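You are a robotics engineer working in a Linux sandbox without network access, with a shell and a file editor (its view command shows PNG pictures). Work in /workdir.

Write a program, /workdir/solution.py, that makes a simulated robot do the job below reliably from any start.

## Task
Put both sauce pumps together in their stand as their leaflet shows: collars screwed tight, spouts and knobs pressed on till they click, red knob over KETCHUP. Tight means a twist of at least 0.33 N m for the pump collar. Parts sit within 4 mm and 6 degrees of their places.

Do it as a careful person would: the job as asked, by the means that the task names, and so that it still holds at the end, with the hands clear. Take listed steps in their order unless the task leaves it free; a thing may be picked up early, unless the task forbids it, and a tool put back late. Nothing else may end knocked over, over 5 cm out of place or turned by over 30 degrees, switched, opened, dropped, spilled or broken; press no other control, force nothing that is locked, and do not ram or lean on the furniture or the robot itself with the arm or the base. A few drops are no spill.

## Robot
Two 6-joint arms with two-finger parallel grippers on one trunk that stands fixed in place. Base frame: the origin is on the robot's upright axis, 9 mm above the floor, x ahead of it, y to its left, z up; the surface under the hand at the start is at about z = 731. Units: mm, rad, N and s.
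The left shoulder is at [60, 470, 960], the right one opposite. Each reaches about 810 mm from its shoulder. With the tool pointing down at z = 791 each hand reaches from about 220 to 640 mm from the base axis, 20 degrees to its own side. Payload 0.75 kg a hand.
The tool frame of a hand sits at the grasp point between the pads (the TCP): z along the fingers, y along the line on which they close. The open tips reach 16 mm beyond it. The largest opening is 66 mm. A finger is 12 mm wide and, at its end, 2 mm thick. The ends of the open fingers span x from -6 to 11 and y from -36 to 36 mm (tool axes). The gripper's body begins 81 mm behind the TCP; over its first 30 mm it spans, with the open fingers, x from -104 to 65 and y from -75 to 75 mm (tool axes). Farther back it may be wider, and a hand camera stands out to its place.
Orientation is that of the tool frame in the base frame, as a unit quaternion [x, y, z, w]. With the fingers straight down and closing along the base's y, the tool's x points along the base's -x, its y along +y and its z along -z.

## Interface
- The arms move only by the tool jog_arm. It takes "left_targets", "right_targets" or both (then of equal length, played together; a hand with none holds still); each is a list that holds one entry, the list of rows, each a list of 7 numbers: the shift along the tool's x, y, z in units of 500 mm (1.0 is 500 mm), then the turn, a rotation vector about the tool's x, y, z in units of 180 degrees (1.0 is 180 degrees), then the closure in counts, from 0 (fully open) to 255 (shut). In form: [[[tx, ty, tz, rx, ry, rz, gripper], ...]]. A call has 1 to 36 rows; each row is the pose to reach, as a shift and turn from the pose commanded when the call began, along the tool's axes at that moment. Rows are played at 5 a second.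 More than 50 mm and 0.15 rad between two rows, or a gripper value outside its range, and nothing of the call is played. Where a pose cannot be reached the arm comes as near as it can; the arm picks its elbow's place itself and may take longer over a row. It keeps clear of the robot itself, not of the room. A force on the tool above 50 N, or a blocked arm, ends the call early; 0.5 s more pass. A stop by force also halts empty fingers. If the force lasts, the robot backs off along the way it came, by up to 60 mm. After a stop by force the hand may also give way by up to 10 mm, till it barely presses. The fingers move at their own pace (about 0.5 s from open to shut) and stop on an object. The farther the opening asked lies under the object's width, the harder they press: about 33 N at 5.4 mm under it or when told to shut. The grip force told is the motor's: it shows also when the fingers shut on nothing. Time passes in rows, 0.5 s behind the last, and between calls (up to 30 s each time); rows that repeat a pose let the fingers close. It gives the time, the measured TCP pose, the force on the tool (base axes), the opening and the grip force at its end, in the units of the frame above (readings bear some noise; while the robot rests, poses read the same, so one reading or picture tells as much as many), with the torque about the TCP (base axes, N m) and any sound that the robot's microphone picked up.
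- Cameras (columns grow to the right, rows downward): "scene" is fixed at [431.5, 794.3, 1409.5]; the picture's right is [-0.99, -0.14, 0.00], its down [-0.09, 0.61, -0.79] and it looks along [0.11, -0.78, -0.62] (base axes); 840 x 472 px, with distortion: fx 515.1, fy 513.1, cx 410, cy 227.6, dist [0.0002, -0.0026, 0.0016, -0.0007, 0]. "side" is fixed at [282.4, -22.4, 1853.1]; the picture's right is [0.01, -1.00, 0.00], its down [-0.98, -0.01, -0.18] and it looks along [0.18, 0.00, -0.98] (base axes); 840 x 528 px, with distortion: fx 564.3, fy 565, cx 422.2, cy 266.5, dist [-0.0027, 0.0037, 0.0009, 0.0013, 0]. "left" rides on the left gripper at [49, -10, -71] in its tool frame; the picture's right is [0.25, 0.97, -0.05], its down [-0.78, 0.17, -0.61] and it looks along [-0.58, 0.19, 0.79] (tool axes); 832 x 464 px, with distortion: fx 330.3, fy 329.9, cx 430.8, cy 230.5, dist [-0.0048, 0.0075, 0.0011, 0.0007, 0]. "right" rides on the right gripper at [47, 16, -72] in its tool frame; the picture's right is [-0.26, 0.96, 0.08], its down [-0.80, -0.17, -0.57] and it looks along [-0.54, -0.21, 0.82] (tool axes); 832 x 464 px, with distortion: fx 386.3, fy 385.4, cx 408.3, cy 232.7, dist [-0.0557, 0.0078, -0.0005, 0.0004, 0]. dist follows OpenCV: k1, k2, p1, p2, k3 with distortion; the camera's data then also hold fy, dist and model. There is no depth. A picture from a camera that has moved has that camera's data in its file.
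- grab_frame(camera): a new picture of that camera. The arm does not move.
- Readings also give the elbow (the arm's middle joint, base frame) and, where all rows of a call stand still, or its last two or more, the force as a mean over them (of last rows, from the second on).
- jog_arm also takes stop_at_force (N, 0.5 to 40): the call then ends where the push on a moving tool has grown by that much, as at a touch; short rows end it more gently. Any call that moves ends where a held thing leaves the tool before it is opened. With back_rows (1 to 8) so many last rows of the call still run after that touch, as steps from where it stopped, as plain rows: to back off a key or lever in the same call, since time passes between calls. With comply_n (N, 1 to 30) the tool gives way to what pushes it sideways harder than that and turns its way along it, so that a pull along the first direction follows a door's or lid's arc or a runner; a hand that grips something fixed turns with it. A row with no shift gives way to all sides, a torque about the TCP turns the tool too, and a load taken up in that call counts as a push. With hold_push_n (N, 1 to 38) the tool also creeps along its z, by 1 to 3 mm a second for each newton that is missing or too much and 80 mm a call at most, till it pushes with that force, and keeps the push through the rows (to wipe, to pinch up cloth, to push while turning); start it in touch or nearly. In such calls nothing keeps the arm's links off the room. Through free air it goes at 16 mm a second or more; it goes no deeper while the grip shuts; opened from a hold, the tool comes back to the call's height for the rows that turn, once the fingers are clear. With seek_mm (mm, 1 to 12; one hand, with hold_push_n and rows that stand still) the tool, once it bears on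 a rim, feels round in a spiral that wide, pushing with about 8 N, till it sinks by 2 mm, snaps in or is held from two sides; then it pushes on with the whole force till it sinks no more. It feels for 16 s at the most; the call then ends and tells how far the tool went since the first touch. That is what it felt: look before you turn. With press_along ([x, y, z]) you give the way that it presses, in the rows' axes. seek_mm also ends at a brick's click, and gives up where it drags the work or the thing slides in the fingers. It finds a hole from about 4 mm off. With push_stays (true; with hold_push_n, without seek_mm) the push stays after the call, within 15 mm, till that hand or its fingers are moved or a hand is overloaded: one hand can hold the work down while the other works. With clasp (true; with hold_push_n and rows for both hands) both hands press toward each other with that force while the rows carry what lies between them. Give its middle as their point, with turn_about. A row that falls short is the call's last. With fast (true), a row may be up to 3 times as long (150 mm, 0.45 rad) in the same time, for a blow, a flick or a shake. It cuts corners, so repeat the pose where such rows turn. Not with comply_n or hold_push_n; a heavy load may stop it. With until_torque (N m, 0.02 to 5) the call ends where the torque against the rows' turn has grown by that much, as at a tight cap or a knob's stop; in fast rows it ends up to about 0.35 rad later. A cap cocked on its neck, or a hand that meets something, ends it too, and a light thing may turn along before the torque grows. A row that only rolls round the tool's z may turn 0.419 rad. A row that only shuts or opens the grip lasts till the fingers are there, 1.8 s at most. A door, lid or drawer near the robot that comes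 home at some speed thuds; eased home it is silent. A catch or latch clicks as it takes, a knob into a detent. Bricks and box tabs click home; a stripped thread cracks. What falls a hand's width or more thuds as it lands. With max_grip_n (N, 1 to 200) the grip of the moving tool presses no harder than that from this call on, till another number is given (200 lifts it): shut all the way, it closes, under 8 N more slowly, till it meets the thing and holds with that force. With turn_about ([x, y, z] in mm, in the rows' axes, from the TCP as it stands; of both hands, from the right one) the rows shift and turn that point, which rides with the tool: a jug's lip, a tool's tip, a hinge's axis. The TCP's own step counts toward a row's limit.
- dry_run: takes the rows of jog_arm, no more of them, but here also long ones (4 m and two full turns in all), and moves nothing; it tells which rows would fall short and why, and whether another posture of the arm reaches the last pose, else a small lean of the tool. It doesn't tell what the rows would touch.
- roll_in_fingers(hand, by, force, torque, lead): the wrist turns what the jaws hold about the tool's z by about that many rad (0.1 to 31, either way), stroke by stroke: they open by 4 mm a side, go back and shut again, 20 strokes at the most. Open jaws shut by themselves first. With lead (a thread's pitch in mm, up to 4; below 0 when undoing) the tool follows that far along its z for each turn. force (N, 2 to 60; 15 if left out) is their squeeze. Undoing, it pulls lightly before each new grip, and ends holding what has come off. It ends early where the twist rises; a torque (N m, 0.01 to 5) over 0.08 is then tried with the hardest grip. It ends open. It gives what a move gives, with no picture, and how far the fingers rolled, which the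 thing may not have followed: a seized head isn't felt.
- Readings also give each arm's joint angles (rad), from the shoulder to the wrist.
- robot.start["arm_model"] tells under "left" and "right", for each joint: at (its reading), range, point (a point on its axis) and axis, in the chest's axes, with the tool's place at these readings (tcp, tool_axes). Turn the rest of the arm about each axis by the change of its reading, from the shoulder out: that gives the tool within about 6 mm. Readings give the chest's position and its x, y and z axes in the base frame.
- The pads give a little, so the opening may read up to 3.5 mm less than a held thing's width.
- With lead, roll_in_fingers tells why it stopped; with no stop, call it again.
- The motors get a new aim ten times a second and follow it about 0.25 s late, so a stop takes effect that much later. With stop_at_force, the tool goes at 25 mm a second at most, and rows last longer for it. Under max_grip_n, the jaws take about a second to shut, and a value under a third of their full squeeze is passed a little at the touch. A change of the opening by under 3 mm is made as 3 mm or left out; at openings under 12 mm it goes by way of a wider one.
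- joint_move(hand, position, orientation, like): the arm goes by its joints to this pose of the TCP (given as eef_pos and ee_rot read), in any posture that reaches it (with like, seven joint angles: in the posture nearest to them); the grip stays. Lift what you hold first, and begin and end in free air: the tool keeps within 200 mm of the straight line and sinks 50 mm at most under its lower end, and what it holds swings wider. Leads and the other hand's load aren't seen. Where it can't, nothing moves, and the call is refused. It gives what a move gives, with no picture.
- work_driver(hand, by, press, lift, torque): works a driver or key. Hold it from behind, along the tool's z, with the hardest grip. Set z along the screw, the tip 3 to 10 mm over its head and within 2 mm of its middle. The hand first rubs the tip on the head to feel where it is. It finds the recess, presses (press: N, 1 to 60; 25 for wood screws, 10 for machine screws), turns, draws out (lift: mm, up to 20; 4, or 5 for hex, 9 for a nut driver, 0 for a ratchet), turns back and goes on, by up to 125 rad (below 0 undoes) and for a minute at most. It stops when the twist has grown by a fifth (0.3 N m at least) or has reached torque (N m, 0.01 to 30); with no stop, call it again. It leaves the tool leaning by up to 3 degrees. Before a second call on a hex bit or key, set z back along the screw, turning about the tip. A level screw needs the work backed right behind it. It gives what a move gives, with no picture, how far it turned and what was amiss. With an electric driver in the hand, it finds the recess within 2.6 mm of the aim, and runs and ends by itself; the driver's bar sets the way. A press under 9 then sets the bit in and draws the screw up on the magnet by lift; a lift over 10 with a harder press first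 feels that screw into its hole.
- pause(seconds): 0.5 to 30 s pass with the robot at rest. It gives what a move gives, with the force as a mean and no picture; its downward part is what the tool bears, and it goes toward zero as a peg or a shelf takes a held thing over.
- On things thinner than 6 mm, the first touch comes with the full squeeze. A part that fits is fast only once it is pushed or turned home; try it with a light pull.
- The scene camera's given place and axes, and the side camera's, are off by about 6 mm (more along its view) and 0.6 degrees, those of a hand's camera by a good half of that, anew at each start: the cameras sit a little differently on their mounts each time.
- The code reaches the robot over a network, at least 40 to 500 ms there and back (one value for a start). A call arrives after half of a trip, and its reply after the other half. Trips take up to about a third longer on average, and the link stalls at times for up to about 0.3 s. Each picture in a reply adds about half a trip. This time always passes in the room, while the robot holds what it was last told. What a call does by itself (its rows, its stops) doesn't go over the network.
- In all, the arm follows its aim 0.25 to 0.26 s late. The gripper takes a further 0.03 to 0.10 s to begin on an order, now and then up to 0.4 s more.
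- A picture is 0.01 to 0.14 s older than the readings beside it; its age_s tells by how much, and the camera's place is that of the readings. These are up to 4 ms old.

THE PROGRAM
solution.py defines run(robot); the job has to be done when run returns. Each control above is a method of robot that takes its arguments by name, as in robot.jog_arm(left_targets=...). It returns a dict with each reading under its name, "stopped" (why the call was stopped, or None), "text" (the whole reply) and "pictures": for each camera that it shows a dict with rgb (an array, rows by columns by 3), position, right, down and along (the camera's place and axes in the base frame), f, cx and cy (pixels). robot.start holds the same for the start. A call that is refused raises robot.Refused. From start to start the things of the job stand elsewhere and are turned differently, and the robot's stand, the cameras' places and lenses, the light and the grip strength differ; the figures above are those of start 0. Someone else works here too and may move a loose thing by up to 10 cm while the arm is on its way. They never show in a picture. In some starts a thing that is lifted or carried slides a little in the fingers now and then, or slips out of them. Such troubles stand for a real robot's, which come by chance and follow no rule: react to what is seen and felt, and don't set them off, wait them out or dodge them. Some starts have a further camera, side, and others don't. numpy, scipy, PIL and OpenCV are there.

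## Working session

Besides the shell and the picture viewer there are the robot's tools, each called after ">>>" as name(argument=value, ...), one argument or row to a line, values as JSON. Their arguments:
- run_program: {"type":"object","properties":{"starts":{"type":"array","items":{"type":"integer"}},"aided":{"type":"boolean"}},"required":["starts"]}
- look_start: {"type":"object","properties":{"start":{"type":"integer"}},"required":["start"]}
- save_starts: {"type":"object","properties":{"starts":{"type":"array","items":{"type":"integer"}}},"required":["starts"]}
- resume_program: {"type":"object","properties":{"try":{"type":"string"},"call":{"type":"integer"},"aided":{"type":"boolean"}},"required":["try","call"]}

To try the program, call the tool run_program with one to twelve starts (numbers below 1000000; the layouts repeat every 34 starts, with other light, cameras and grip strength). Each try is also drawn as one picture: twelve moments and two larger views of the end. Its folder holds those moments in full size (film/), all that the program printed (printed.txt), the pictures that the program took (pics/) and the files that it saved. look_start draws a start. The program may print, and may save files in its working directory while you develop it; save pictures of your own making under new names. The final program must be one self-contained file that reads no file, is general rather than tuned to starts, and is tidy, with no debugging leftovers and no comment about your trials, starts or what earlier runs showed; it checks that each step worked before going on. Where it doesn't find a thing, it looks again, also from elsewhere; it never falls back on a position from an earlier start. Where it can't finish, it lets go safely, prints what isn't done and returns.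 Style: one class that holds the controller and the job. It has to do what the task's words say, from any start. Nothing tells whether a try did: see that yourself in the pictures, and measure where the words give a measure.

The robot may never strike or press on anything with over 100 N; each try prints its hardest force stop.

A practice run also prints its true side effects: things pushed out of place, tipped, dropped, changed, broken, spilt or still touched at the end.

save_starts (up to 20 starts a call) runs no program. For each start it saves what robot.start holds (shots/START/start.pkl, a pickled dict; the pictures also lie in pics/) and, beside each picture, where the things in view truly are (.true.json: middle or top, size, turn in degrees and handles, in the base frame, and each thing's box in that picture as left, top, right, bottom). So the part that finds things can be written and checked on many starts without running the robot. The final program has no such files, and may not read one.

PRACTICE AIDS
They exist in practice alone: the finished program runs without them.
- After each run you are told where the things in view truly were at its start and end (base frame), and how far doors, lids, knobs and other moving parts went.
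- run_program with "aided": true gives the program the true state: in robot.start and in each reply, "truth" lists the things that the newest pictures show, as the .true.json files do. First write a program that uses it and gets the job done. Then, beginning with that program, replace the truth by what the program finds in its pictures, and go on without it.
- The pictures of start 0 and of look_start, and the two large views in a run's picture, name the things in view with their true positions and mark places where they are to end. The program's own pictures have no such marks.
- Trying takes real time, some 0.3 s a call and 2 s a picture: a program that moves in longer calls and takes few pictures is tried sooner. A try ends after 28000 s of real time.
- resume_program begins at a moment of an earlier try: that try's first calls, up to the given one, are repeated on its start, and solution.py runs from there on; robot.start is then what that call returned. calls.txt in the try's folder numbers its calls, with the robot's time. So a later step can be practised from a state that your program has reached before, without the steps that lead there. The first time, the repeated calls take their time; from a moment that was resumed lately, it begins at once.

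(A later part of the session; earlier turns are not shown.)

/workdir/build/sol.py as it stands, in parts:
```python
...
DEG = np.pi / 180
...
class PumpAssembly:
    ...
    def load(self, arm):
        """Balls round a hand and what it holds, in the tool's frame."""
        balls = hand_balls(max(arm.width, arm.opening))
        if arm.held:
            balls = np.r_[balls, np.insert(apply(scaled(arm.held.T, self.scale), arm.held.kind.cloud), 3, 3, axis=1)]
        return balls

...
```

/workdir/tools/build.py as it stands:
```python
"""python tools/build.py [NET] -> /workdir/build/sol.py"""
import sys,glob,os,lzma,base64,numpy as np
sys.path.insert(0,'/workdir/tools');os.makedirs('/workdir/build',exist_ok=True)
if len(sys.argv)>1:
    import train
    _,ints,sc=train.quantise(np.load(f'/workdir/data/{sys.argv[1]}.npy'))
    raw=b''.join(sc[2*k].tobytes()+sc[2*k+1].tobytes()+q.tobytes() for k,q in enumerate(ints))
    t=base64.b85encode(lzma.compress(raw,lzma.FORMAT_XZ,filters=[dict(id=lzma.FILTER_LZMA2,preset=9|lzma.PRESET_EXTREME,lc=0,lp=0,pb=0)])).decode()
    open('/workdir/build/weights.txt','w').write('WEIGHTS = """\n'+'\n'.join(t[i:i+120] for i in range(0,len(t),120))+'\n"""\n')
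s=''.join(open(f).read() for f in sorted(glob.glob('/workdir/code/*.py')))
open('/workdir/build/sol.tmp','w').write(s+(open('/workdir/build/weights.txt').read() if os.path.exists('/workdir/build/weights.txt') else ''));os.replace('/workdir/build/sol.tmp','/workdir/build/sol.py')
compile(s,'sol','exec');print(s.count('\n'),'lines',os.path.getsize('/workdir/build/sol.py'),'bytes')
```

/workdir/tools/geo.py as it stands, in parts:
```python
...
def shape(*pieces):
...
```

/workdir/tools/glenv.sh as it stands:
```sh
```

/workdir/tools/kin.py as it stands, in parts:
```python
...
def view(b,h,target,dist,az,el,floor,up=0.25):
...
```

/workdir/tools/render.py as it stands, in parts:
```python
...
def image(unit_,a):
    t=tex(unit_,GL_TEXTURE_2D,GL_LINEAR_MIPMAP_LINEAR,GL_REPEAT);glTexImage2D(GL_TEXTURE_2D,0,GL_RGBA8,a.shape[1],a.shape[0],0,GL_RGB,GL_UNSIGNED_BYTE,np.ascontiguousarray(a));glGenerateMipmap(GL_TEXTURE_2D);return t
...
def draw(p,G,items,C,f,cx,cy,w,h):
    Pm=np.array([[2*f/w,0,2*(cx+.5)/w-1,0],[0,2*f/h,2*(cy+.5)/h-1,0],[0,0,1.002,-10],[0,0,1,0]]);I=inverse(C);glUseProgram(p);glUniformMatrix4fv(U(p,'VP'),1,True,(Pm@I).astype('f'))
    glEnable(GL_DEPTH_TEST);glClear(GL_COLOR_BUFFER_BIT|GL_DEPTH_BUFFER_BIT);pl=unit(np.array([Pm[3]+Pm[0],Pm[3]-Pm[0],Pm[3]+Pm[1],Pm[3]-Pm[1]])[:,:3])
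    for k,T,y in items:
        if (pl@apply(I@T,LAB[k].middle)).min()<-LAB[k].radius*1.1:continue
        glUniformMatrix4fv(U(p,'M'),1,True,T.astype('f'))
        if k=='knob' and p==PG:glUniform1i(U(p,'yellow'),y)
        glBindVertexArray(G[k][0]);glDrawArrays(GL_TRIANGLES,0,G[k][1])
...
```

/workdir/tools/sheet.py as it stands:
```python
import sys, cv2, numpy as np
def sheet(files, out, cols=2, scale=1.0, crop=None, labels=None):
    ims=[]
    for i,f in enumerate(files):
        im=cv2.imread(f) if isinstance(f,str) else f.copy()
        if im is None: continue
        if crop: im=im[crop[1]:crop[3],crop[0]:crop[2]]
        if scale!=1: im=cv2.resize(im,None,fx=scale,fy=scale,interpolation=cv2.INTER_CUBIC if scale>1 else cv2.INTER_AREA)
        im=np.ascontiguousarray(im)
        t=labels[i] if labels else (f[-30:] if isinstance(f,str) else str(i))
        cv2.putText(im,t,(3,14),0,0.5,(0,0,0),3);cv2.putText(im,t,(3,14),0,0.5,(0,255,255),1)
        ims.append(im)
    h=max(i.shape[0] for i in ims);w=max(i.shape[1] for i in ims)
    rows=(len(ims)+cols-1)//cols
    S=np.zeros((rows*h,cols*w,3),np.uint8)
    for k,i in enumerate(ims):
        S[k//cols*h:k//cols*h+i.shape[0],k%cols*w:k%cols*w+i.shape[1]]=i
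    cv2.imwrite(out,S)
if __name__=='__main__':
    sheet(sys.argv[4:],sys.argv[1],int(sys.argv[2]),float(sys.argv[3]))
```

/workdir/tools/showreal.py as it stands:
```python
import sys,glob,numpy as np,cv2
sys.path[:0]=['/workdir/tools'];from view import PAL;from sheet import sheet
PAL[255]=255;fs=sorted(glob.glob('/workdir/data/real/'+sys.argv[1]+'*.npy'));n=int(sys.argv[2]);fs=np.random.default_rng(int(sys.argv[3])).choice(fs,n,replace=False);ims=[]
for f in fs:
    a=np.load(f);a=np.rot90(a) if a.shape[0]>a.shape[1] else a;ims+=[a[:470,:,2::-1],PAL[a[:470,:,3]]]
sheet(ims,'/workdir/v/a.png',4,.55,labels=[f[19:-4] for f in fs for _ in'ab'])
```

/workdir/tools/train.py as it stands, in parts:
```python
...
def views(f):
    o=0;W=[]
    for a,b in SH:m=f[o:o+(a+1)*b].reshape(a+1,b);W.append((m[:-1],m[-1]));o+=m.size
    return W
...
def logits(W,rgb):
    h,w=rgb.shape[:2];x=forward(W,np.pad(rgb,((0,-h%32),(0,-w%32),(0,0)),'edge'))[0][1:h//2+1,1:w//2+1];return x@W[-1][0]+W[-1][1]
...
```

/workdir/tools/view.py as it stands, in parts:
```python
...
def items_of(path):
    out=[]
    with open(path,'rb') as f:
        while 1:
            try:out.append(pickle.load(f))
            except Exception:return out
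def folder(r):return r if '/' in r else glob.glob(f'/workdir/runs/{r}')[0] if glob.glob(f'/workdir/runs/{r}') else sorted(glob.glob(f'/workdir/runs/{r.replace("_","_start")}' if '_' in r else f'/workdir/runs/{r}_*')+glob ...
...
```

View /workdir/v/a.png

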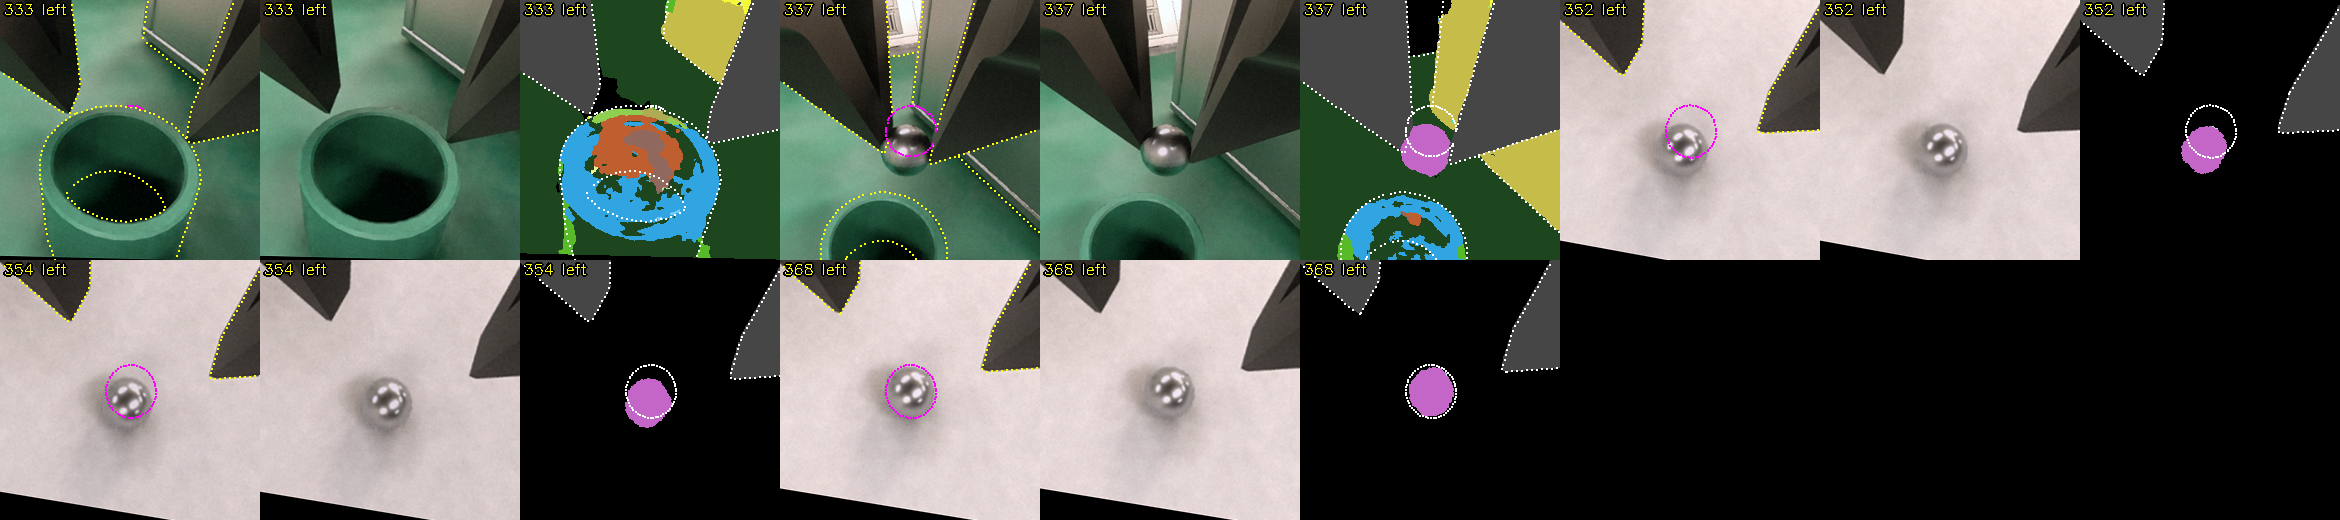

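```bash
cd /workdir && cut -c1-220 code/b_sight.py; grep -n "^def \|^L\b\|^L =\|^[A-Z_, ]* = " code/a_geom.py | cut -c1-170; sed -n '/^def cast/,/^def outline/p' code/a_geom.py
```

```text
# ------------------------------------------------------------------------------------------------- pictures

CHANNELS = (32, 48, 64, 64, 64)
COLOUR_MIX = np.array([[1.4, 8, 0], [1.4, -8, -8], [1.4, 0, 8]], "f")
BEYOND = 255


def load_net():
    """The net's layers as (weights, bias); the weights are stored as whole steps."""
    shapes = [(48, 32), (288, 32)]
    for a, b in zip(CHANNELS, CHANNELS[1:]):
        shapes += [(4 * a, b), (9 * b, b), (9 * b, b)]
    for a, b in zip(CHANNELS[::-1], CHANNELS[-2::-1]):
        shapes += [(a, b), (9 * b, b)]
    data, layers = io.BytesIO(lzma.decompress(base64.b85decode("".join(WEIGHTS.split())))), []
    for rows, columns in shapes + [(32, len(LABELS))]:
        step, bias = np.frombuffer(data.read(4 * columns), "<f2").astype("f").reshape(2, -1)
        layers.append((np.frombuffer(data.read(rows * columns), "i1").reshape(rows, columns) * step, bias))
    return layers


def segment(net, rgb):
    """The label of each pixel of an upright picture."""
    layers = iter(net)

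    def relu(x):
        return np.maximum(x, 0)

    def mix(x):
        weights, bias = next(layers)
        return (x.reshape(-1, len(weights)) @ weights + bias).reshape(*x.shape[:2], -1)

    def convolve(x):
        (weights, bias), (h, w, c) = next(layers), x.shape
        flat, y = np.pad(x, ((1, 2), (1, 1), (0, 0))).reshape(-1, c), np.tile(bias, (h * (w + 2), 1))
        for k, tap in enumerate(weights.reshape(9, c, -1)):
            y += flat[k // 3 * (w + 2) + k % 3:][:len(y)] @ tap
        return y.reshape(h, w + 2, -1)[:, :w]

    height, width = rgb.shape[:2]
    x = np.pad(rgb, ((0, -height % 32), (0, -width % 32), (0, 0)), "edge").astype("f")
    x = np.pad((np.sqrt(x / 255) - .62) @ COLOUR_MIX, ((1, 1), (1, 1), (0, 0)))
    x, finer = relu(convolve(relu(mix(np.lib.stride_tricks.sliding_window_view(x, (4, 4, 3))[::2, ::2])))), []
    for _ in CHANNELS[1:]:
        finer.append(x)
        x = relu(mix(x.reshape(x.shape[0] // 2, 2, x.shape[1] // 2, -1).swapaxes(1, 2)))
        x = relu(x + convolve(relu(convolve(x))))
    while finer:
        x = relu(finer.pop() + cv2.resize(mix(relu(x)), None, fx=2, fy=2))
        x = x + convolve(x)
    return cv2.resize(mix(x), None, fx=2, fy=2).argmax(2)[:height, :width].astype("u1")


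def camera_pose(picture):
    axes = np.transpose([picture["right"], picture["down"], picture["along"]])
    return pose(turn(turn_vector(axes)), picture["position"])


def develop(net, picture):
    """A view: the picture as a pinhole camera would take it, with its labels."""
    rgb, focal, cx, cy = np.ascontiguousarray(picture["rgb"], "u1"), picture["f"], picture["cx"], picture["cy"]
    real, ideal = (np.array([[focal, 0, cx], [0, fy, cy], [0, 0, 1]]) for fy in (picture.get("fy", focal), focal))
    distortion = np.array(picture.get("dist", np.zeros(5)), float)
    maps = cv2.initUndistortRectifyMap(real, distortion, None, ideal, rgb.shape[1::-1], cv2.CV_32FC1)
    rgb = cv2.remap(rgb, *maps, cv2.INTER_CUBIC, borderMode=cv2.BORDER_REPLICATE)
    quarters = round(np.arctan2(picture["right"][2], -picture["down"][2]) / (90 * DEG))
    labels = np.rot90(segment(net, np.rot90(rgb, quarters)), -quarters)
    labels = np.pad(np.where(labels == L.mustard, L.ketchup, labels)[3:-3, 3:-3], 3, constant_values=BEYOND)
    return Record(rgb=rgb, labels=labels, focal=focal, centre=np.array([cx, cy]), camera=None)


def labels_at(view, points):
    """The labels at points (x, y) of the plane one unit before the camera."""
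    column, row = np.moveaxis((points * view.focal + view.centre + .5).astype(int), -1, 0)
    return view.labels[row.clip(0, view.labels.shape[0] - 1), column.clip(0, view.labels.shape[1] - 1)]


def rays_through(view, rows, columns):
    return np.c_[(np.c_[columns, rows] - view.centre) / view.focal, np.ones(len(rows))]


def edge_offsets(view, edge, reach):
    """By how many pixels the borders in a view lie outside an outline, and how far each can be trusted."""
    steps, each = reach[:, None] * np.linspace(-1, 1, 42), np.arange(len(reach))
    points = (edge.P[:, :2] / edge.P[:, 2:])[:, None] + edge.normal[:, None] * steps[..., None] / view.focal
    found = ALIKE[labels_at(view, points)]
    beyond = ALIKE[labels_at(view, points[:, 1:] + edge.normal[:, None] * 1.5 / view.focal)]
    inside = found == edge.inside[:, None]
    expected = (found[:, 1:] == edge.outside[:, None]) | (beyond == edge.outside[:, None])
    likely = expected | (np.maximum(beyond, found[:, 1:]) <= L.holder) & (edge.inside[:, None] > L.holder)
    middles = (steps[:, 1:] + steps[:, :-1]) / 2
    doubt = np.where(inside[:, :-1] & ~inside[:, 1:] & likely, np.abs(middles) + ~expected * reach[:, None] / 2, np.inf)
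    best = doubt.argmin(1)
    trust = np.isfinite(doubt[each, best]) * np.where(expected[each, best], 1, .4)
    hidden = (found[:, 14:28] == BEYOND) | (found[:, 14:28] == L.robot) & (edge.inside[:, None] != L.robot)
    return middles[each, best], trust, hidden.any(1)


20:X, Y, Z = np.eye(3)
21:DEG = np.pi / 180
24:def norm(v):
28:def unit(v):
32:def turn(vector):
38:def turn_vector(R):
43:def skew(v):
47:def about(axis, angle):
53:def angle_between(a, b):
57:def aligning(a, b):
62:def pose(R=np.eye(3), at=(0, 0, 0)):
63:    T = np.zeros(np.broadcast_shapes(np.shape(R)[:-2], np.shape(at)[:-1]) + (4, 4))
68:def inverse(T):
69:    R = np.swapaxes(T[..., :3, :3], -1, -2)
73:def apply(T, points):
80:def shifted(T, by):
84:def swung(T, R, pivot):
88:def scaled(T, scale):
92:def stretched(T, scale):
96:def nudged(T, step):
101:def gap(A, B):
103:    R = B[..., :3, :3] @ np.swapaxes(A[..., :3, :3], -1, -2)
107:def span(A, B, lever=200):
113:def heading(T):
120:LABELS = ("room mat holder robot rim wall well tray ketchup mustard pan pan_in grate grate_side jar jar_in lid "
123:L = Record(**{name: number for number, name in enumerate(LABELS)})
124:ALIKE = np.where(np.isin(np.arange(256), [L.tube, L.hub, L.plug]), L.rod, np.arange(256))
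127:def loft(rings, labels):
137:def lathe(profile, labels, at=(0, 0), half=(0, 0), n=28):
145:def box(x0, x1, y0, y1, z0, z1, labels):
150:def pipe(path, radius, label, n=14):
160:def mesh(*pieces):
164:    V = np.concatenate([piece[0] for piece in pieces])
166:    F = first[same.ravel()][np.concatenate([piece[1] + start for piece, start in zip(pieces, starts)])]
167:    N = np.cross(V[F[:, 1]] - V[F[:, 0]], V[F[:, 2]] - V[F[:, 0]])
173:    E = np.c_[ends[one], one % len(F), other % len(F)]
181:def stand_pieces():
196:def finger_pieces():
212:def holder_pieces(x, y, outer, inner, height):
216:TRAY_X, BAY_Y, NECK_X, SOCKET_X = -93.2, 54, 18.1, -29.9
217:HOLDERS = [(x, side * y, outer, inner, height) for side in (1, -1) for x, y, outer, inner, height in (
220:PIECES = {
253:MESHES = {name: mesh(*pieces) for name, pieces in PIECES.items()}
256:def facing(shape, M):
260:def cast(items, rays):
285:def outline(items, focal, spacing=5, which=None):
291:        A, B = apply(M, shape.V)[shape.E[(a != b) | (a & shape.border), :2].T]
295:        A, B = A[ahead], B[ahead]
297:        A, B = np.where(A[:, 2:] < 15, cut, A), np.where(B[:, 2:] < 15, cut, B)
304:        P = A[i] + (B[i] - A[i]) * t * A[i, 2:] / (t * A[i, 2:] + (1 - t) * B[i, 2:])
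def cast(items, rays):
    """Depth, label and item number of what each ray (x, y, 1) hits first; an item is (mesh, pose in the camera)."""
    depth, label, owner = np.full(len(rays), 1e4), np.zeros(len(rays), int), np.full(len(rays), -1)
    directions, rays = unit(rays), rays.astype("f")
    for number, (shape, M) in enumerate(items):
        middle = apply(M, shape.middle)
        outside = middle @ middle - shape.radius ** 2 * 1.1
        near = np.flatnonzero(directions @ middle > (np.sqrt(outside) if outside > 0 else -1e9))
        if not len(near):
            continue
        front = facing(shape, M)
        if not front.any():
            continue
        corners = apply(M, shape.V)[shape.F[front]]
        planes = np.cross(corners, corners[:, [1, 2, 0]])
        planes = (planes / ((planes[:, 0] * corners[:, 2]).sum(1)[:, None, None] - 1e-9)).astype("f")
        a, b, c = (rays[near] @ planes[:, k].T for k in range(3))
        closeness = (a + b + c) * (np.minimum(np.minimum(a, b), c) >= 0)
        face = closeness.argmax(1)
        distance = 1 / np.maximum(closeness[np.arange(len(near)), face], 1e-5)
        hit = distance < depth[near]
        depth[near[hit]], label[near[hit]], owner[near[hit]] = distance[hit], shape.labels[front][face[hit]], number
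    return depth, label, owner


def outline(items, focal, spacing=5, which=None):
```

```bash
cd /workdir && . tools/env.sh && waittrain; tail -2 /tmp/train11.log; cat tools/clean.py; cat tools/label.py
```

```text
23470 [0.6292 0.4225] 4587
23974 [0.6578 0.4243] 4678
"""python tools/clean.py RUN... : looks.pkl -> clean.pkl (poses checked by the truth or in hindsight)"""
import sys,pickle,view,numpy as np
from sol import *
def mid(f):
    if f[0]=='spout':V=apply(scaled(f[1],f[2]),MESHES[f[0]].V);return (V.min(0)+V.max(0))/2 if 0 else apply(scaled(f[1],f[2]),MESHES[f[0]].middle)
    return apply(scaled(f[1],f[2]),MESHES[f[0]].middle)
def residuals(k):
    """frame number -> (distance, tilt difference) for parts that the truth lists"""
    P=[f for f in k['frames'] if f[0] in KINDS];pairs=[];lost=set()
    for t in k.get('truth') or []:
        kind=t['name'].split()[-1];fs=[f for f in P if f[0]==kind]
        if kind not in KINDS:continue
        f=min(fs,key=lambda f:norm(mid(f)-t['centre']),default=None)
        if f is None or norm(mid(f)-t['centre'])>35:lost.add(kind)
        else:pairs.append((f,t))
    if len(pairs)<4:return {},lost
    A=np.array([mid(f) for f,t in pairs]);B=np.array([t['centre'] for f,t in pairs]);w=np.ones(len(A));c=A.mean(0)
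    J=np.concatenate([np.c_[-skew(a-c),np.eye(3),(a-c)] for a in A])
    for s in(10,5,3,2,2):
        W=np.repeat(w,3);x=np.linalg.solve(J.T@(J*W[:,None])+np.diag([1e4]*3+[1e-3]*3+[1e4]),J.T@(W*(B-A).ravel()));r=B-A-(J@x).reshape(-1,3);w=1/(1+(norm(r)/s)**2)**2
    return {f[4]:(e,0 if f[0]=='ball' else abs(np.degrees(np.arccos(min(abs(f[1][2,2]),1)))-min(t['tilt'],180-t['tilt']))) for (f,t),e in zip(pairs,r)},lost
def root(k):return [f for f in k['frames'] if f[0]=='mat'][0]
if __name__=='__main__':
  for run in sys.argv[1:]:
    d=view.folder(run);K=view.items_of(d+'/looks.pkl');first=next((k for k in K if sum(f[0] in KINDS for f in k['frames'])>10),None)
    if first is None:continue
    for k in K:
        if not any(f[0] in KINDS for f in k['frames']):
            r0,r1=root(first),root(k);k['frames']+=[(f[0],r1[1]@stretched(inverse(r0[1])@f[1],r1[2]/r0[2]),r1[2],None,f[4],False) for f in first['frames'] if f[0] in KINDS];k['early']=1
    later={};out=[];stat={};last=None
    for k in K[::-1]:
        res,lost=residuals(k);k['doubt']=[];miss=set(lost);R=inverse(root(k)[1]);P=[f for f in k['frames'] if f[0] in KINDS]
        for f in P:
            at=apply(R,mid(f));ok=f[3] is not None and f[3]>.42
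            if f[4] in res:ok=norm(res[f[4]][0])<3.3 and res[f[4]][1]<5.5 or f[3] is not None and f[3]>.55
            elif not ok and not f[5]:ok=f[4] in later and norm(later[f[4]]-at)<2.5 or f[3] is None and f[4] not in later
            if ok and(f[3] is not None or f[4] in res) and not f[5]:later[f[4]]=at
            if not ok:
                k['doubt'].append(f);miss.add(f[0])
                if f[3] is not None:stat[f[0]]=stat.get(f[0],0)+1
        miss|={n for n,kind in KINDS.items() if sum(f[0]==n for f in P)<len(kind.bays)}
        k['missing']=list(miss);k['complete']=not miss;k['quality']=(1,100)
        if k.get('early') or any(f[0] in('lid','jar') and f[3] is not None for f in k['doubt']) or sum(f[3] is not None for f in k['doubt'])>2:continue
        out.append(k)
    out=out[::-1]
    for k in out:k['weight']=1.5/sum(np.exp(-(span(k['C'],j['C'])/15)**2) for j in out if j['name']==k['name'] and abs(j['n']-k['n'])<120)
    out=[k for k in out if k['weight']>.25 or np.random.random()<k['weight']*4]
    for k in out:k['weight']=max(k['weight'],.25)
    pickle.Pickler;f=open(d+'/clean.pkl','wb');[pickle.dump(k,f) for k in out];f.close();print(run,len(out),'of',len(K),'doubts',stat)
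"""python tools/label.py NET FOLDER... : looks.pkl -> data/real/*.npy (rgb+label, upright) and *.idx"""
import sys,os,pickle,glob,numpy as np,cv2
sys.path[:0]=['/workdir/tools','/workdir/build']
import gl,train,view
from sol import *
from sheet import sheet
W=train.views(np.load(f'/workdir/data/{sys.argv[1]}.npy'));os.makedirs('/workdir/data/real',exist_ok=True);rng=np.random.default_rng(0)
def grow(m,r):return cv2.distanceTransform((~m).astype('u1'),cv2.DIST_L2,3)<=r
DARK=[L.pan,L.pan_in,L.collar,L.collar_top,L.collar_in,L.piston,L.well,L.neck_in,L.socket_in,L.bore,L.grate,L.jar_in]
CHROME=[L.tube,L.hub,L.plug,L.rod,L.neck,L.socket,L.ball,L.spring,L.spring_end,L.socket_in,L.piston,L.grate_side]
def make(bgr,k):
    p,C=k['pic'],k['C'];sh=bgr.shape[:2];hand=k['name'] in HANDS;rgb=np.ascontiguousarray(bgr[...,::-1]);qt=round(np.arctan2(p['right'][2],-p['down'][2])/(90*DEG))
    z=np.rot90(train.logits(W,np.ascontiguousarray(np.rot90(rgb,qt))),-qt);z=cv2.resize(np.ascontiguousarray(z),sh[::-1]);net=z.argmax(2)
    items=[(f[0],scaled(f[1],f[2])) for f in k['frames'] if f[0]!='leaflets'];lab=gl.labels(items,C,p,sh);arms=[]
    for h,(T,w,q) in k['tools'].items():
        up,fo,_,_=links(np.array([60.,470*SIDE[h],960]),q)
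        if h!=k['name']:arms+=[('palm',T),('forearm',fo),('upper arm',up),('cam',T@pose(at=(55,0,-75)))]
    arm=gl.labels(items+arms,C,p,sh)==L.robot;near=grow(arm,45 if hand else 16)
    if hand:near[:,:170]|=lab[:,:170]<=L.holder;near[:,-170:]|=lab[:,-170:]<=L.holder
    s=cv2.GaussianBlur(rgb,(0,0),1.2).astype('f');grey=(np.ptp(s,axis=2)<10+.22*s.max(2))&(s.max(2)<135);own=np.take_along_axis(z,lab[...,None].astype(int),2)[...,0];d=z[...,L.robot]-own
    out=lab.copy();green=(s[...,1]>s[...,0]*1.1+2);ground=(lab==L.mat)|(lab==L.holder);dark=np.isin(lab,DARK);body=grow(arm&(lab!=L.robot),45 if hand else 16);free=(lab!=L.robot)&(body|~grow(lab==L.robot,2.5))
    out[free&body&grey&(lab>L.robot)&(net!=lab)&(arm|(d>-3))]=255
    if not k.get('complete'):out[grow(grow(~grow(~(ground&~green),1.5),1.5),3)&(lab<=L.holder)]=255
    out[free&body&ground&~green]=255
    out[free&(near|(lab==0))&grey&~green&(d>np.where(lab==0,0,np.where(dark,4,1)))&(body|~dark)]=L.robot
    out[free&arm&grey&~green&~dark&((lab<=L.holder)|(d>-2))]=L.robot
    out[(lab==0)&grey&((~grow(lab==L.robot,12)&~(arm&(out==L.robot)))|(d>0)&~arm)]=254
    out[~free&(lab>0)&(lab!=L.robot)&grow((out==L.robot)&free,3)]=255
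    stand=[f for f in k['frames'] if f[0]=='stand'][0];Cs=inverse(stand[1])@C;yy,xx=np.mgrid[:sh[0],:sh[1]];ray=np.dstack([(xx-p['cx'])/p['f'],(yy-p['cy'])/p['f'],xx*0+1])@Cs[:3,:3].T
    t=-Cs[2,3]/np.minimum(ray[...,2],-.01);land=Cs[:2,3]+ray[...,:2]*t[...,None];table=(np.abs(land+(70,0))<(220,490)).all(2)
    if k.get('missing'):
        ls=sum((list(KINDS[m].labels)+CHROME*(m in('spout','plunger','spring','ball','grate')) for m in k['missing']),[]);out[grow(np.isin(net,ls)&table&~grow(lab>L.robot,3),5 if hand else 3)&(lab<=L.holder)]=255
    for f in k.get('doubt',[]):
        P=apply(inverse(C)@scaled(f[1],f[2]),MESHES[f[0]].middle)
        m=gl.labels([(f[0],scaled(f[1],f[2]))],C,p,sh)>0;out[grow(m,min(8*p['f']/max(P[2],50),40))&(out!=L.robot)]=255
    return np.ascontiguousarray(np.rot90(np.dstack([rgb,out]),qt)),np.rot90(net,qt)
def centres(lab,net):
    lab=lab*(lab!=254)
    imp=cv2.LUT(lab,train.IMP);k=np.ones((3,3),'u1');hi=cv2.dilate(lab,k);b=((hi!=cv2.erode(lab,k))&(hi<255))*cv2.dilate(imp,k)**2+((net!=lab)&(lab<255)&((net>3)|(lab>3)))*np.float32(.06)
    w=cv2.GaussianBlur(cv2.resize(b.astype('f'),None,fx=.125,fy=.125,interpolation=cv2.INTER_AREA),(0,0),5).astype(float)+.008;j=rng.choice(w.size,96,p=(w/w.sum()).ravel());return (np.c_[j%w.shape[1],j//w.shape[1]]*8+4).astype('i2'),w.mean()
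if __name__=='__main__':
  for d in sys.argv[2:]:
    K=view.items_of(d+('/clean.pkl' if os.path.exists(d+'/clean.pkl') else '/looks.pkl'));name=os.path.basename(d.rstrip('/'));idx=[]
    for f in glob.glob(f'/workdir/data/real/{name}-*.npy'):os.remove(f)
    for k in K:
        q,due=k['quality']
        if due>30 and q<(.33 if k['n']==0 else .25):continue
        a,net=make(view.image(d,k),k);c,w=centres(np.ascontiguousarray(a[...,3]),net);f=f"/workdir/data/real/{name}-{k['n']}-{k['name']}.npy";np.save(f,a);idx.append((f,c,w*k.get('weight',1)))
    pickle.dump(idx,open(f'/workdir/data/real/{name}.idx','wb'));print(name,len(idx),'of',len(K),end='; ',flush=True)
```

```bash
cd /workdir && . tools/env.sh && grep -n "n3" tools/build.py; sed -i 's/n3/n4/' tools/build.py; ls -la data/n*.npy; python tools/build.py; cat > tools/relabel.py <<'E'
"""python tools/relabel.py NET RUN N[:cam],.. zoom=.. : raw, old labels, new labels"""
import sys,view,train,cv2,numpy as np
from sol import *
from sheet import sheet
def net_labels(W,bgr,p):
    rgb=np.ascontiguousarray(bgr[...,::-1]);qt=round(np.arctan2(p['right'][2],-p['down'][2])/(90*DEG))
    z=np.rot90(train.logits(W,np.ascontiguousarray(np.rot90(rgb,qt))),-qt);return cv2.resize(np.ascontiguousarray(z),bgr.shape[1::-1]).argmax(2).astype('u1')
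if __name__=='__main__':
    W=train.views(np.load(f'/workdir/data/{sys.argv[1]}.npy'));d=view.folder(sys.argv[2]);K=view.items_of(d+'/looks.pkl');o=dict(a.split('=') for a in sys.argv[4:]);ims=[];lab=[]
    for t in sys.argv[3].split(','):
        n,_,cam=t.partition(':')
        for k in K:
            if int(n)==k['n'] and k['name'].startswith(cam):
                im=view.image(d,k)
                for m,kk in(('r',k),('l',k),('l',{**k,'labels':net_labels(W,im,k['pic'])})):ims.append(view.draw(im,kk,m,o.get('zoom'),float(o.get('r',60)),int(o.get('px',260))));lab.append(f"{k['n']} {k['name']}")
    sheet(ims,'/workdir/v/a.png',min(len(ims),int(o.get('cols',9))),1,labels=lab)
E
python tools/relabel.py n4 020_74 680,728,815 zoom=held r=55 px=260 cols=6
```

```text
-rw-r--r-- 1 agent agent 1774428 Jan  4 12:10 data/n1.npy
-rw-r--r-- 1 agent agent 1774428 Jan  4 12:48 data/n2.npy
-rw-r--r-- 1 agent agent 1774428 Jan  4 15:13 data/n3.npy
-rw-r--r-- 1 agent agent 1774428 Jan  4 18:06 data/n4.npy
1794 lines 428525 bytes
```

View /workdir/v/a.png

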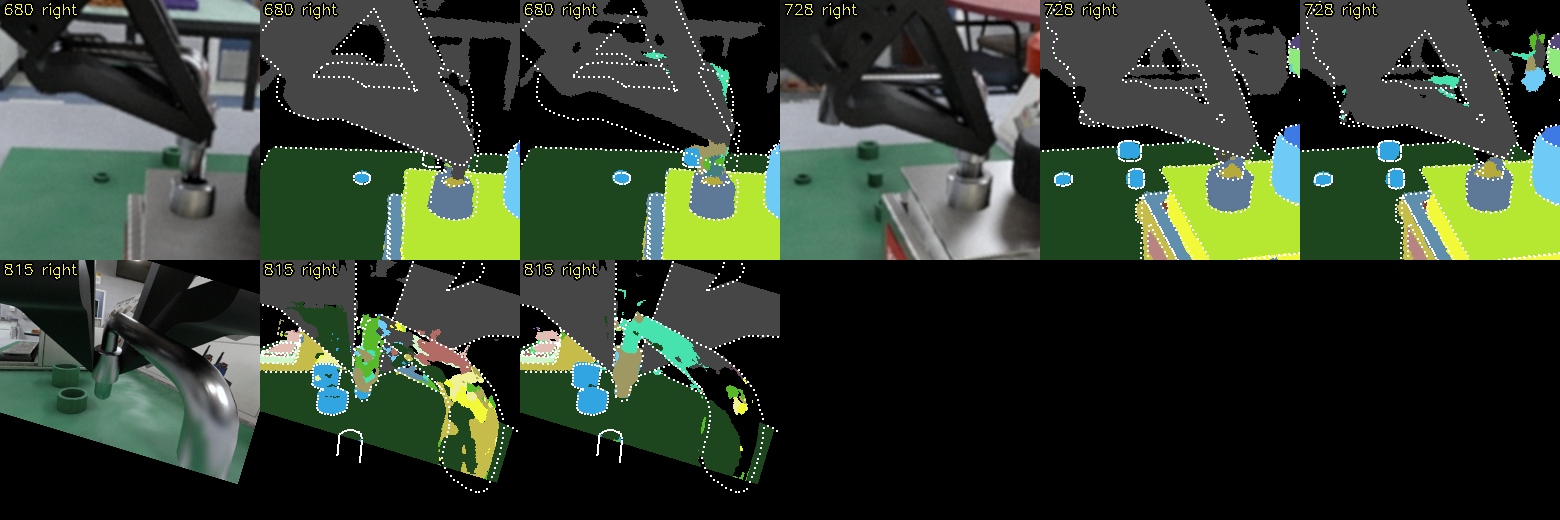

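```bash
cd /workdir && . tools/env.sh && python tools/clean.py 020_74 020_86 020_69 020_78 && time python tools/label.py n4 runs/020_start74 runs/020_start86 runs/020_start69 runs/020_start78; df -h /workdir | tail -1; du -sh data/real runs; ls data/real/*.npy | wc -l; sed -n 1,200p tools/train.py | grep -n "def \|REAL\|real" | cut -c1-220
```

```text
020_74 354 of 412 doubts {'spout': 11}
020_86 167 of 221 doubts {'lid': 18, 'barrel': 17, 'plunger': 6, 'pan': 3}
020_69 223 of 260 doubts {'barrel': 6, 'knob': 23, 'spring': 2, 'spout': 4}
020_78 201 of 222 doubts {'ball': 8, 'spout': 4, 'jar': 1}
020_start74 354 of 354; 020_start86 167 of 167; 020_start69 223 of 223; 020_start78 201 of 201; /dev/vda        252G   26G   56G  32% /
4.0G	data/real
3.9G	runs
2732
1:"""python tools/train.py NAME STEPS LR REALSHARE [INIT] ; start several for more cores (shared weights)."""
12:def views(f):
16:def edge0(y):y[0]=0;y[-1]=0;y[:,0]=0;y[:,-1]=0;return y
17:def pad(x):y=np.empty((x.shape[0]+2,x.shape[1]+2,x.shape[2]),'f');y[1:-1,1:-1]=x;return edge0(y)
18:def conv(x,W,y):
24:def convb(x,W,g,G,dx):
31:def full(x,b):y=np.empty_like(x);y.reshape(len(x),-1)[:]=np.tile(b,x.shape[1]);return y
32:def relu(x):return np.maximum(x,0,out=x)
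34:def prep(rgb):return cv2.transform(cv2.LUT(rgb,(np.sqrt(np.arange(256)/255)-.62).astype('f')),MIX.T)
35:def upb(g):
38:def forward(W,rgb):
49:def backward(W,G,g,tape):
51:    def lin(i,c,g):G[i][0][:]+=c.T@g;G[i][1][:]+=np.ones(len(g),'f')@g
60:def logits(W,rgb):
63:def augment(rgb,r,m=1):
69:def sample(lab,r,n=3072):
73:def one(W,G,rgb,lab,r):
81:def ortho(M):
85:def quantise(f,step=.2):
91:def fetch(fs,r):
96:def index():
97:    I=sum((pickle.load(open(f,'rb')) for f in glob.glob('/workdir/data/real/*.idx')),[]);w=np.array([i[2] for i in I])**.7;return I,np.cumsum(w/max(w.sum(),1e-9))
98:def fetch_real(ix,r):
101:    except Exception:return fetch_real(ix,r)
120:        for b in range(8):k=int(r.random()<share);acc[k]+=one(W,G,*(fetch,fetch_real)[k](fs[k],r),r)
real	3m41.294s
user	3m39.836s
sys	0m1.092s
```

```bash
cd /workdir && . tools/env.sh && sed -n '63,72p;91,135p' tools/train.py | cut -c1-330; python tools/showreal.py 020_start74 12 5
```

```text
def augment(rgb,r,m=1):
    U,G=r.uniform,r.normal;v=(np.arange(256)[:,None]/255)*np.exp(G(0,.035,3)+G(0,.03)*np.array([1,-1,1])+np.clip(G(0,.15),-.45,.25));k=U(.7,.95);v=np.where(v>k,k+(1-k)*np.tanh((v-k)/(1-k)),v)**np.exp(G(0,.1));b=U(-.04,.04)
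    x=cv2.LUT(rgb,((v*(U(.94,1)-b)+b)*255).astype('f')[:,None]);s=U(.8,1.2);x=cv2.transform(x,np.eye(3)*s+(1-s)/3);t=.3+.85*U(0,1)**(1/m**2);x=cv2.GaussianBlur(x,(0,0),t)
    o=r.integers(0,256,2);n=NOISE[r.integers(3)][o[0]:o[0]+x.shape[0],o[1]:o[1]+x.shape[1]];x=cv2.scaleAdd(n,U(0,2.1)**2*m,x)
    if r.random()<.7*m:a=U(0,m);x=cv2.addWeighted(x,1+a,cv2.GaussianBlur(x,(0,0),U(.9,1.6)),-a,0)
    return cv2.convertScaleAbs(relu(x))
def sample(lab,r,n=3072):
    k=np.ones((3,3),'u1');hi=cv2.dilate(lab,k);imp=cv2.LUT(lab,IMP);b=((hi!=cv2.erode(lab,k))&(hi<255))*cv2.dilate(imp,k)**1.3
    s=cv2.resize(b+imp**2*.012,None,fx=.25,fy=.25,interpolation=cv2.INTER_AREA);w=cv2.GaussianBlur(s,(0,0),.7)+cv2.GaussianBlur(s,(0,0),3)*.4+.008;c=np.cumsum(w.ravel());j=np.searchsorted(c,(np.arange(n)+r.random())/(n+1)*c[-1])
    y=j//w.shape[1]*4+r.integers(0,4,n);x=j%w.shape[1]*4+r.integers(0,4,n);ok=lab[y,x]<255;return y[ok],x[ok],min(1.6,(w.mean()/.12)**.6)
def fetch(fs,r):
    with open(fs[r.integers(len(fs))],'rb') as f:n=(os.fstat(f.fileno()).st_size-128)//262144;a=np.frombuffer(os.pread(f.fileno(),262144,128+262144*int(r.integers(n))),'u1').reshape(256,256,4)
    if r.random()<.5:a=a[:,::-1]
    if r.random()<.04:a=np.rot90(a,r.integers(4))
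    return augment(np.ascontiguousarray(a[...,:3]),r),np.ascontiguousarray(a[...,3])
def index():
    I=sum((pickle.load(open(f,'rb')) for f in glob.glob('/workdir/data/real/*.idx')),[]);w=np.array([i[2] for i in I])**.7;return I,np.cumsum(w/max(w.sum(),1e-9))
def fetch_real(ix,r):
    f,cs,_=ix[0][np.searchsorted(ix[1],r.random()*.99999)]
    try:a=np.load(f,mmap_mode='r')
    except Exception:return fetch_real(ix,r)
    H,Wd=a.shape[:2];h,w=[(256,256),(256,256),(224,320),(320,416)][r.integers(4)];c=cs[r.integers(len(cs))]+r.normal(0,25,2);u=r.random()
    if u<.45:
        x,y=np.clip(c-[w/2,h/2],0,[Wd-w,H-h]).astype(int);a=a[y:y+h,x:x+w];rgb,lab=a[...,:3],a[...,3]
    else:
        s=np.exp(r.normal(0,.16));c=np.clip(c,np.array([w,h])*.42/s,[Wd-w*.42/s,H-h*.42/s]);A=cv2.getRotationMatrix2D(tuple(c),r.normal(0,14),s);A[:,2]+=np.array([w,h])/2-c
        rgb=cv2.warpAffine(a,A,(w,h),flags=cv2.INTER_CUBIC,borderMode=cv2.BORDER_REPLICATE)[...,:3];lab=cv2.warpAffine(a,A,(w,h),flags=cv2.INTER_NEAREST,borderValue=(255,)*4)[...,3]
    if r.random()<.5:rgb,lab=rgb[:,::-1],lab[:,::-1]
    if r.random()<.02+.4*f.endswith('side.npy'):k=r.integers(4);rgb,lab=np.rot90(rgb,k),np.rot90(lab,k)
    return augment(np.ascontiguousarray(rgb),r,.6),np.ascontiguousarray(lab)
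if __name__=='__main__':
    name,steps,lr,share=sys.argv[1],int(sys.argv[2]),float(sys.argv[3]),float(sys.argv[4]);r=np.random.default_rng();path=f'/dev/shm/{name}.bin';new=not os.path.exists(path);M=np.asarray(np.memmap(path,'f','w+' if new else 'r+',shape=(3*NP+1,)));P,M1,M2=M[:-1].reshape(3,-1)
    if new:
        for k,(w,b) in enumerate(views(P)):w[:]=r.normal(0,(2/len(w))**.5*(.4 if k in(4,7,10,13) or k>13 else 1),w.shape)
        if len(sys.argv)>5:P[:]=np.load(sys.argv[5])
    acc=np.zeros((2,2));t0=time.time();done=0
    while M[-1]<steps:
        if done%50==0:fs=[glob.glob('/workdir/data/syn_*.npy'),index()]
        u=M[-1]/steps;g=np.zeros(NP,'f');G=views(g);W=views(quantise(P)[0] if share and u>.85 else P.copy())
        for b in range(8):k=int(r.random()<share);acc[k]+=one(W,G,*(fetch,fetch_real)[k](fs[k],r),r)
        n=np.linalg.norm(g)
        if not np.isfinite(n):continue
        g/=n;M[-1]+=1;s=int(M[-1]);e=np.float32(lr*min(s/150,1,(1-u)/.7+.003));M1*=.92;M1+=.08*g;M2*=.995;M2+=.005*g*g+1e-20;ad=views(M1/(np.sqrt(M2/np.float32(1-.995**s))+1e-7))
        for k,((w,b),(m,_),(a,ab)) in enumerate(zip(views(P),views(M1*.92+.08*g),ad)):
            w*=1-e*.03;w-=e*(a*1.5 if k==len(SH)-1 else ortho(m)*np.float32(3.2*max(1,w.shape[1]/len(w))**.5));b-=e*ab
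        done+=1
        if done%250==0:print(s,(acc[:,0]/(acc[:,1]+1e-9)).round(4),round(time.time()-t0),flush=True);acc*=0;np.save(f'/workdir/data/{name}.npy',P)
    np.save(f'/workdir/data/{name}.npy',P)
```

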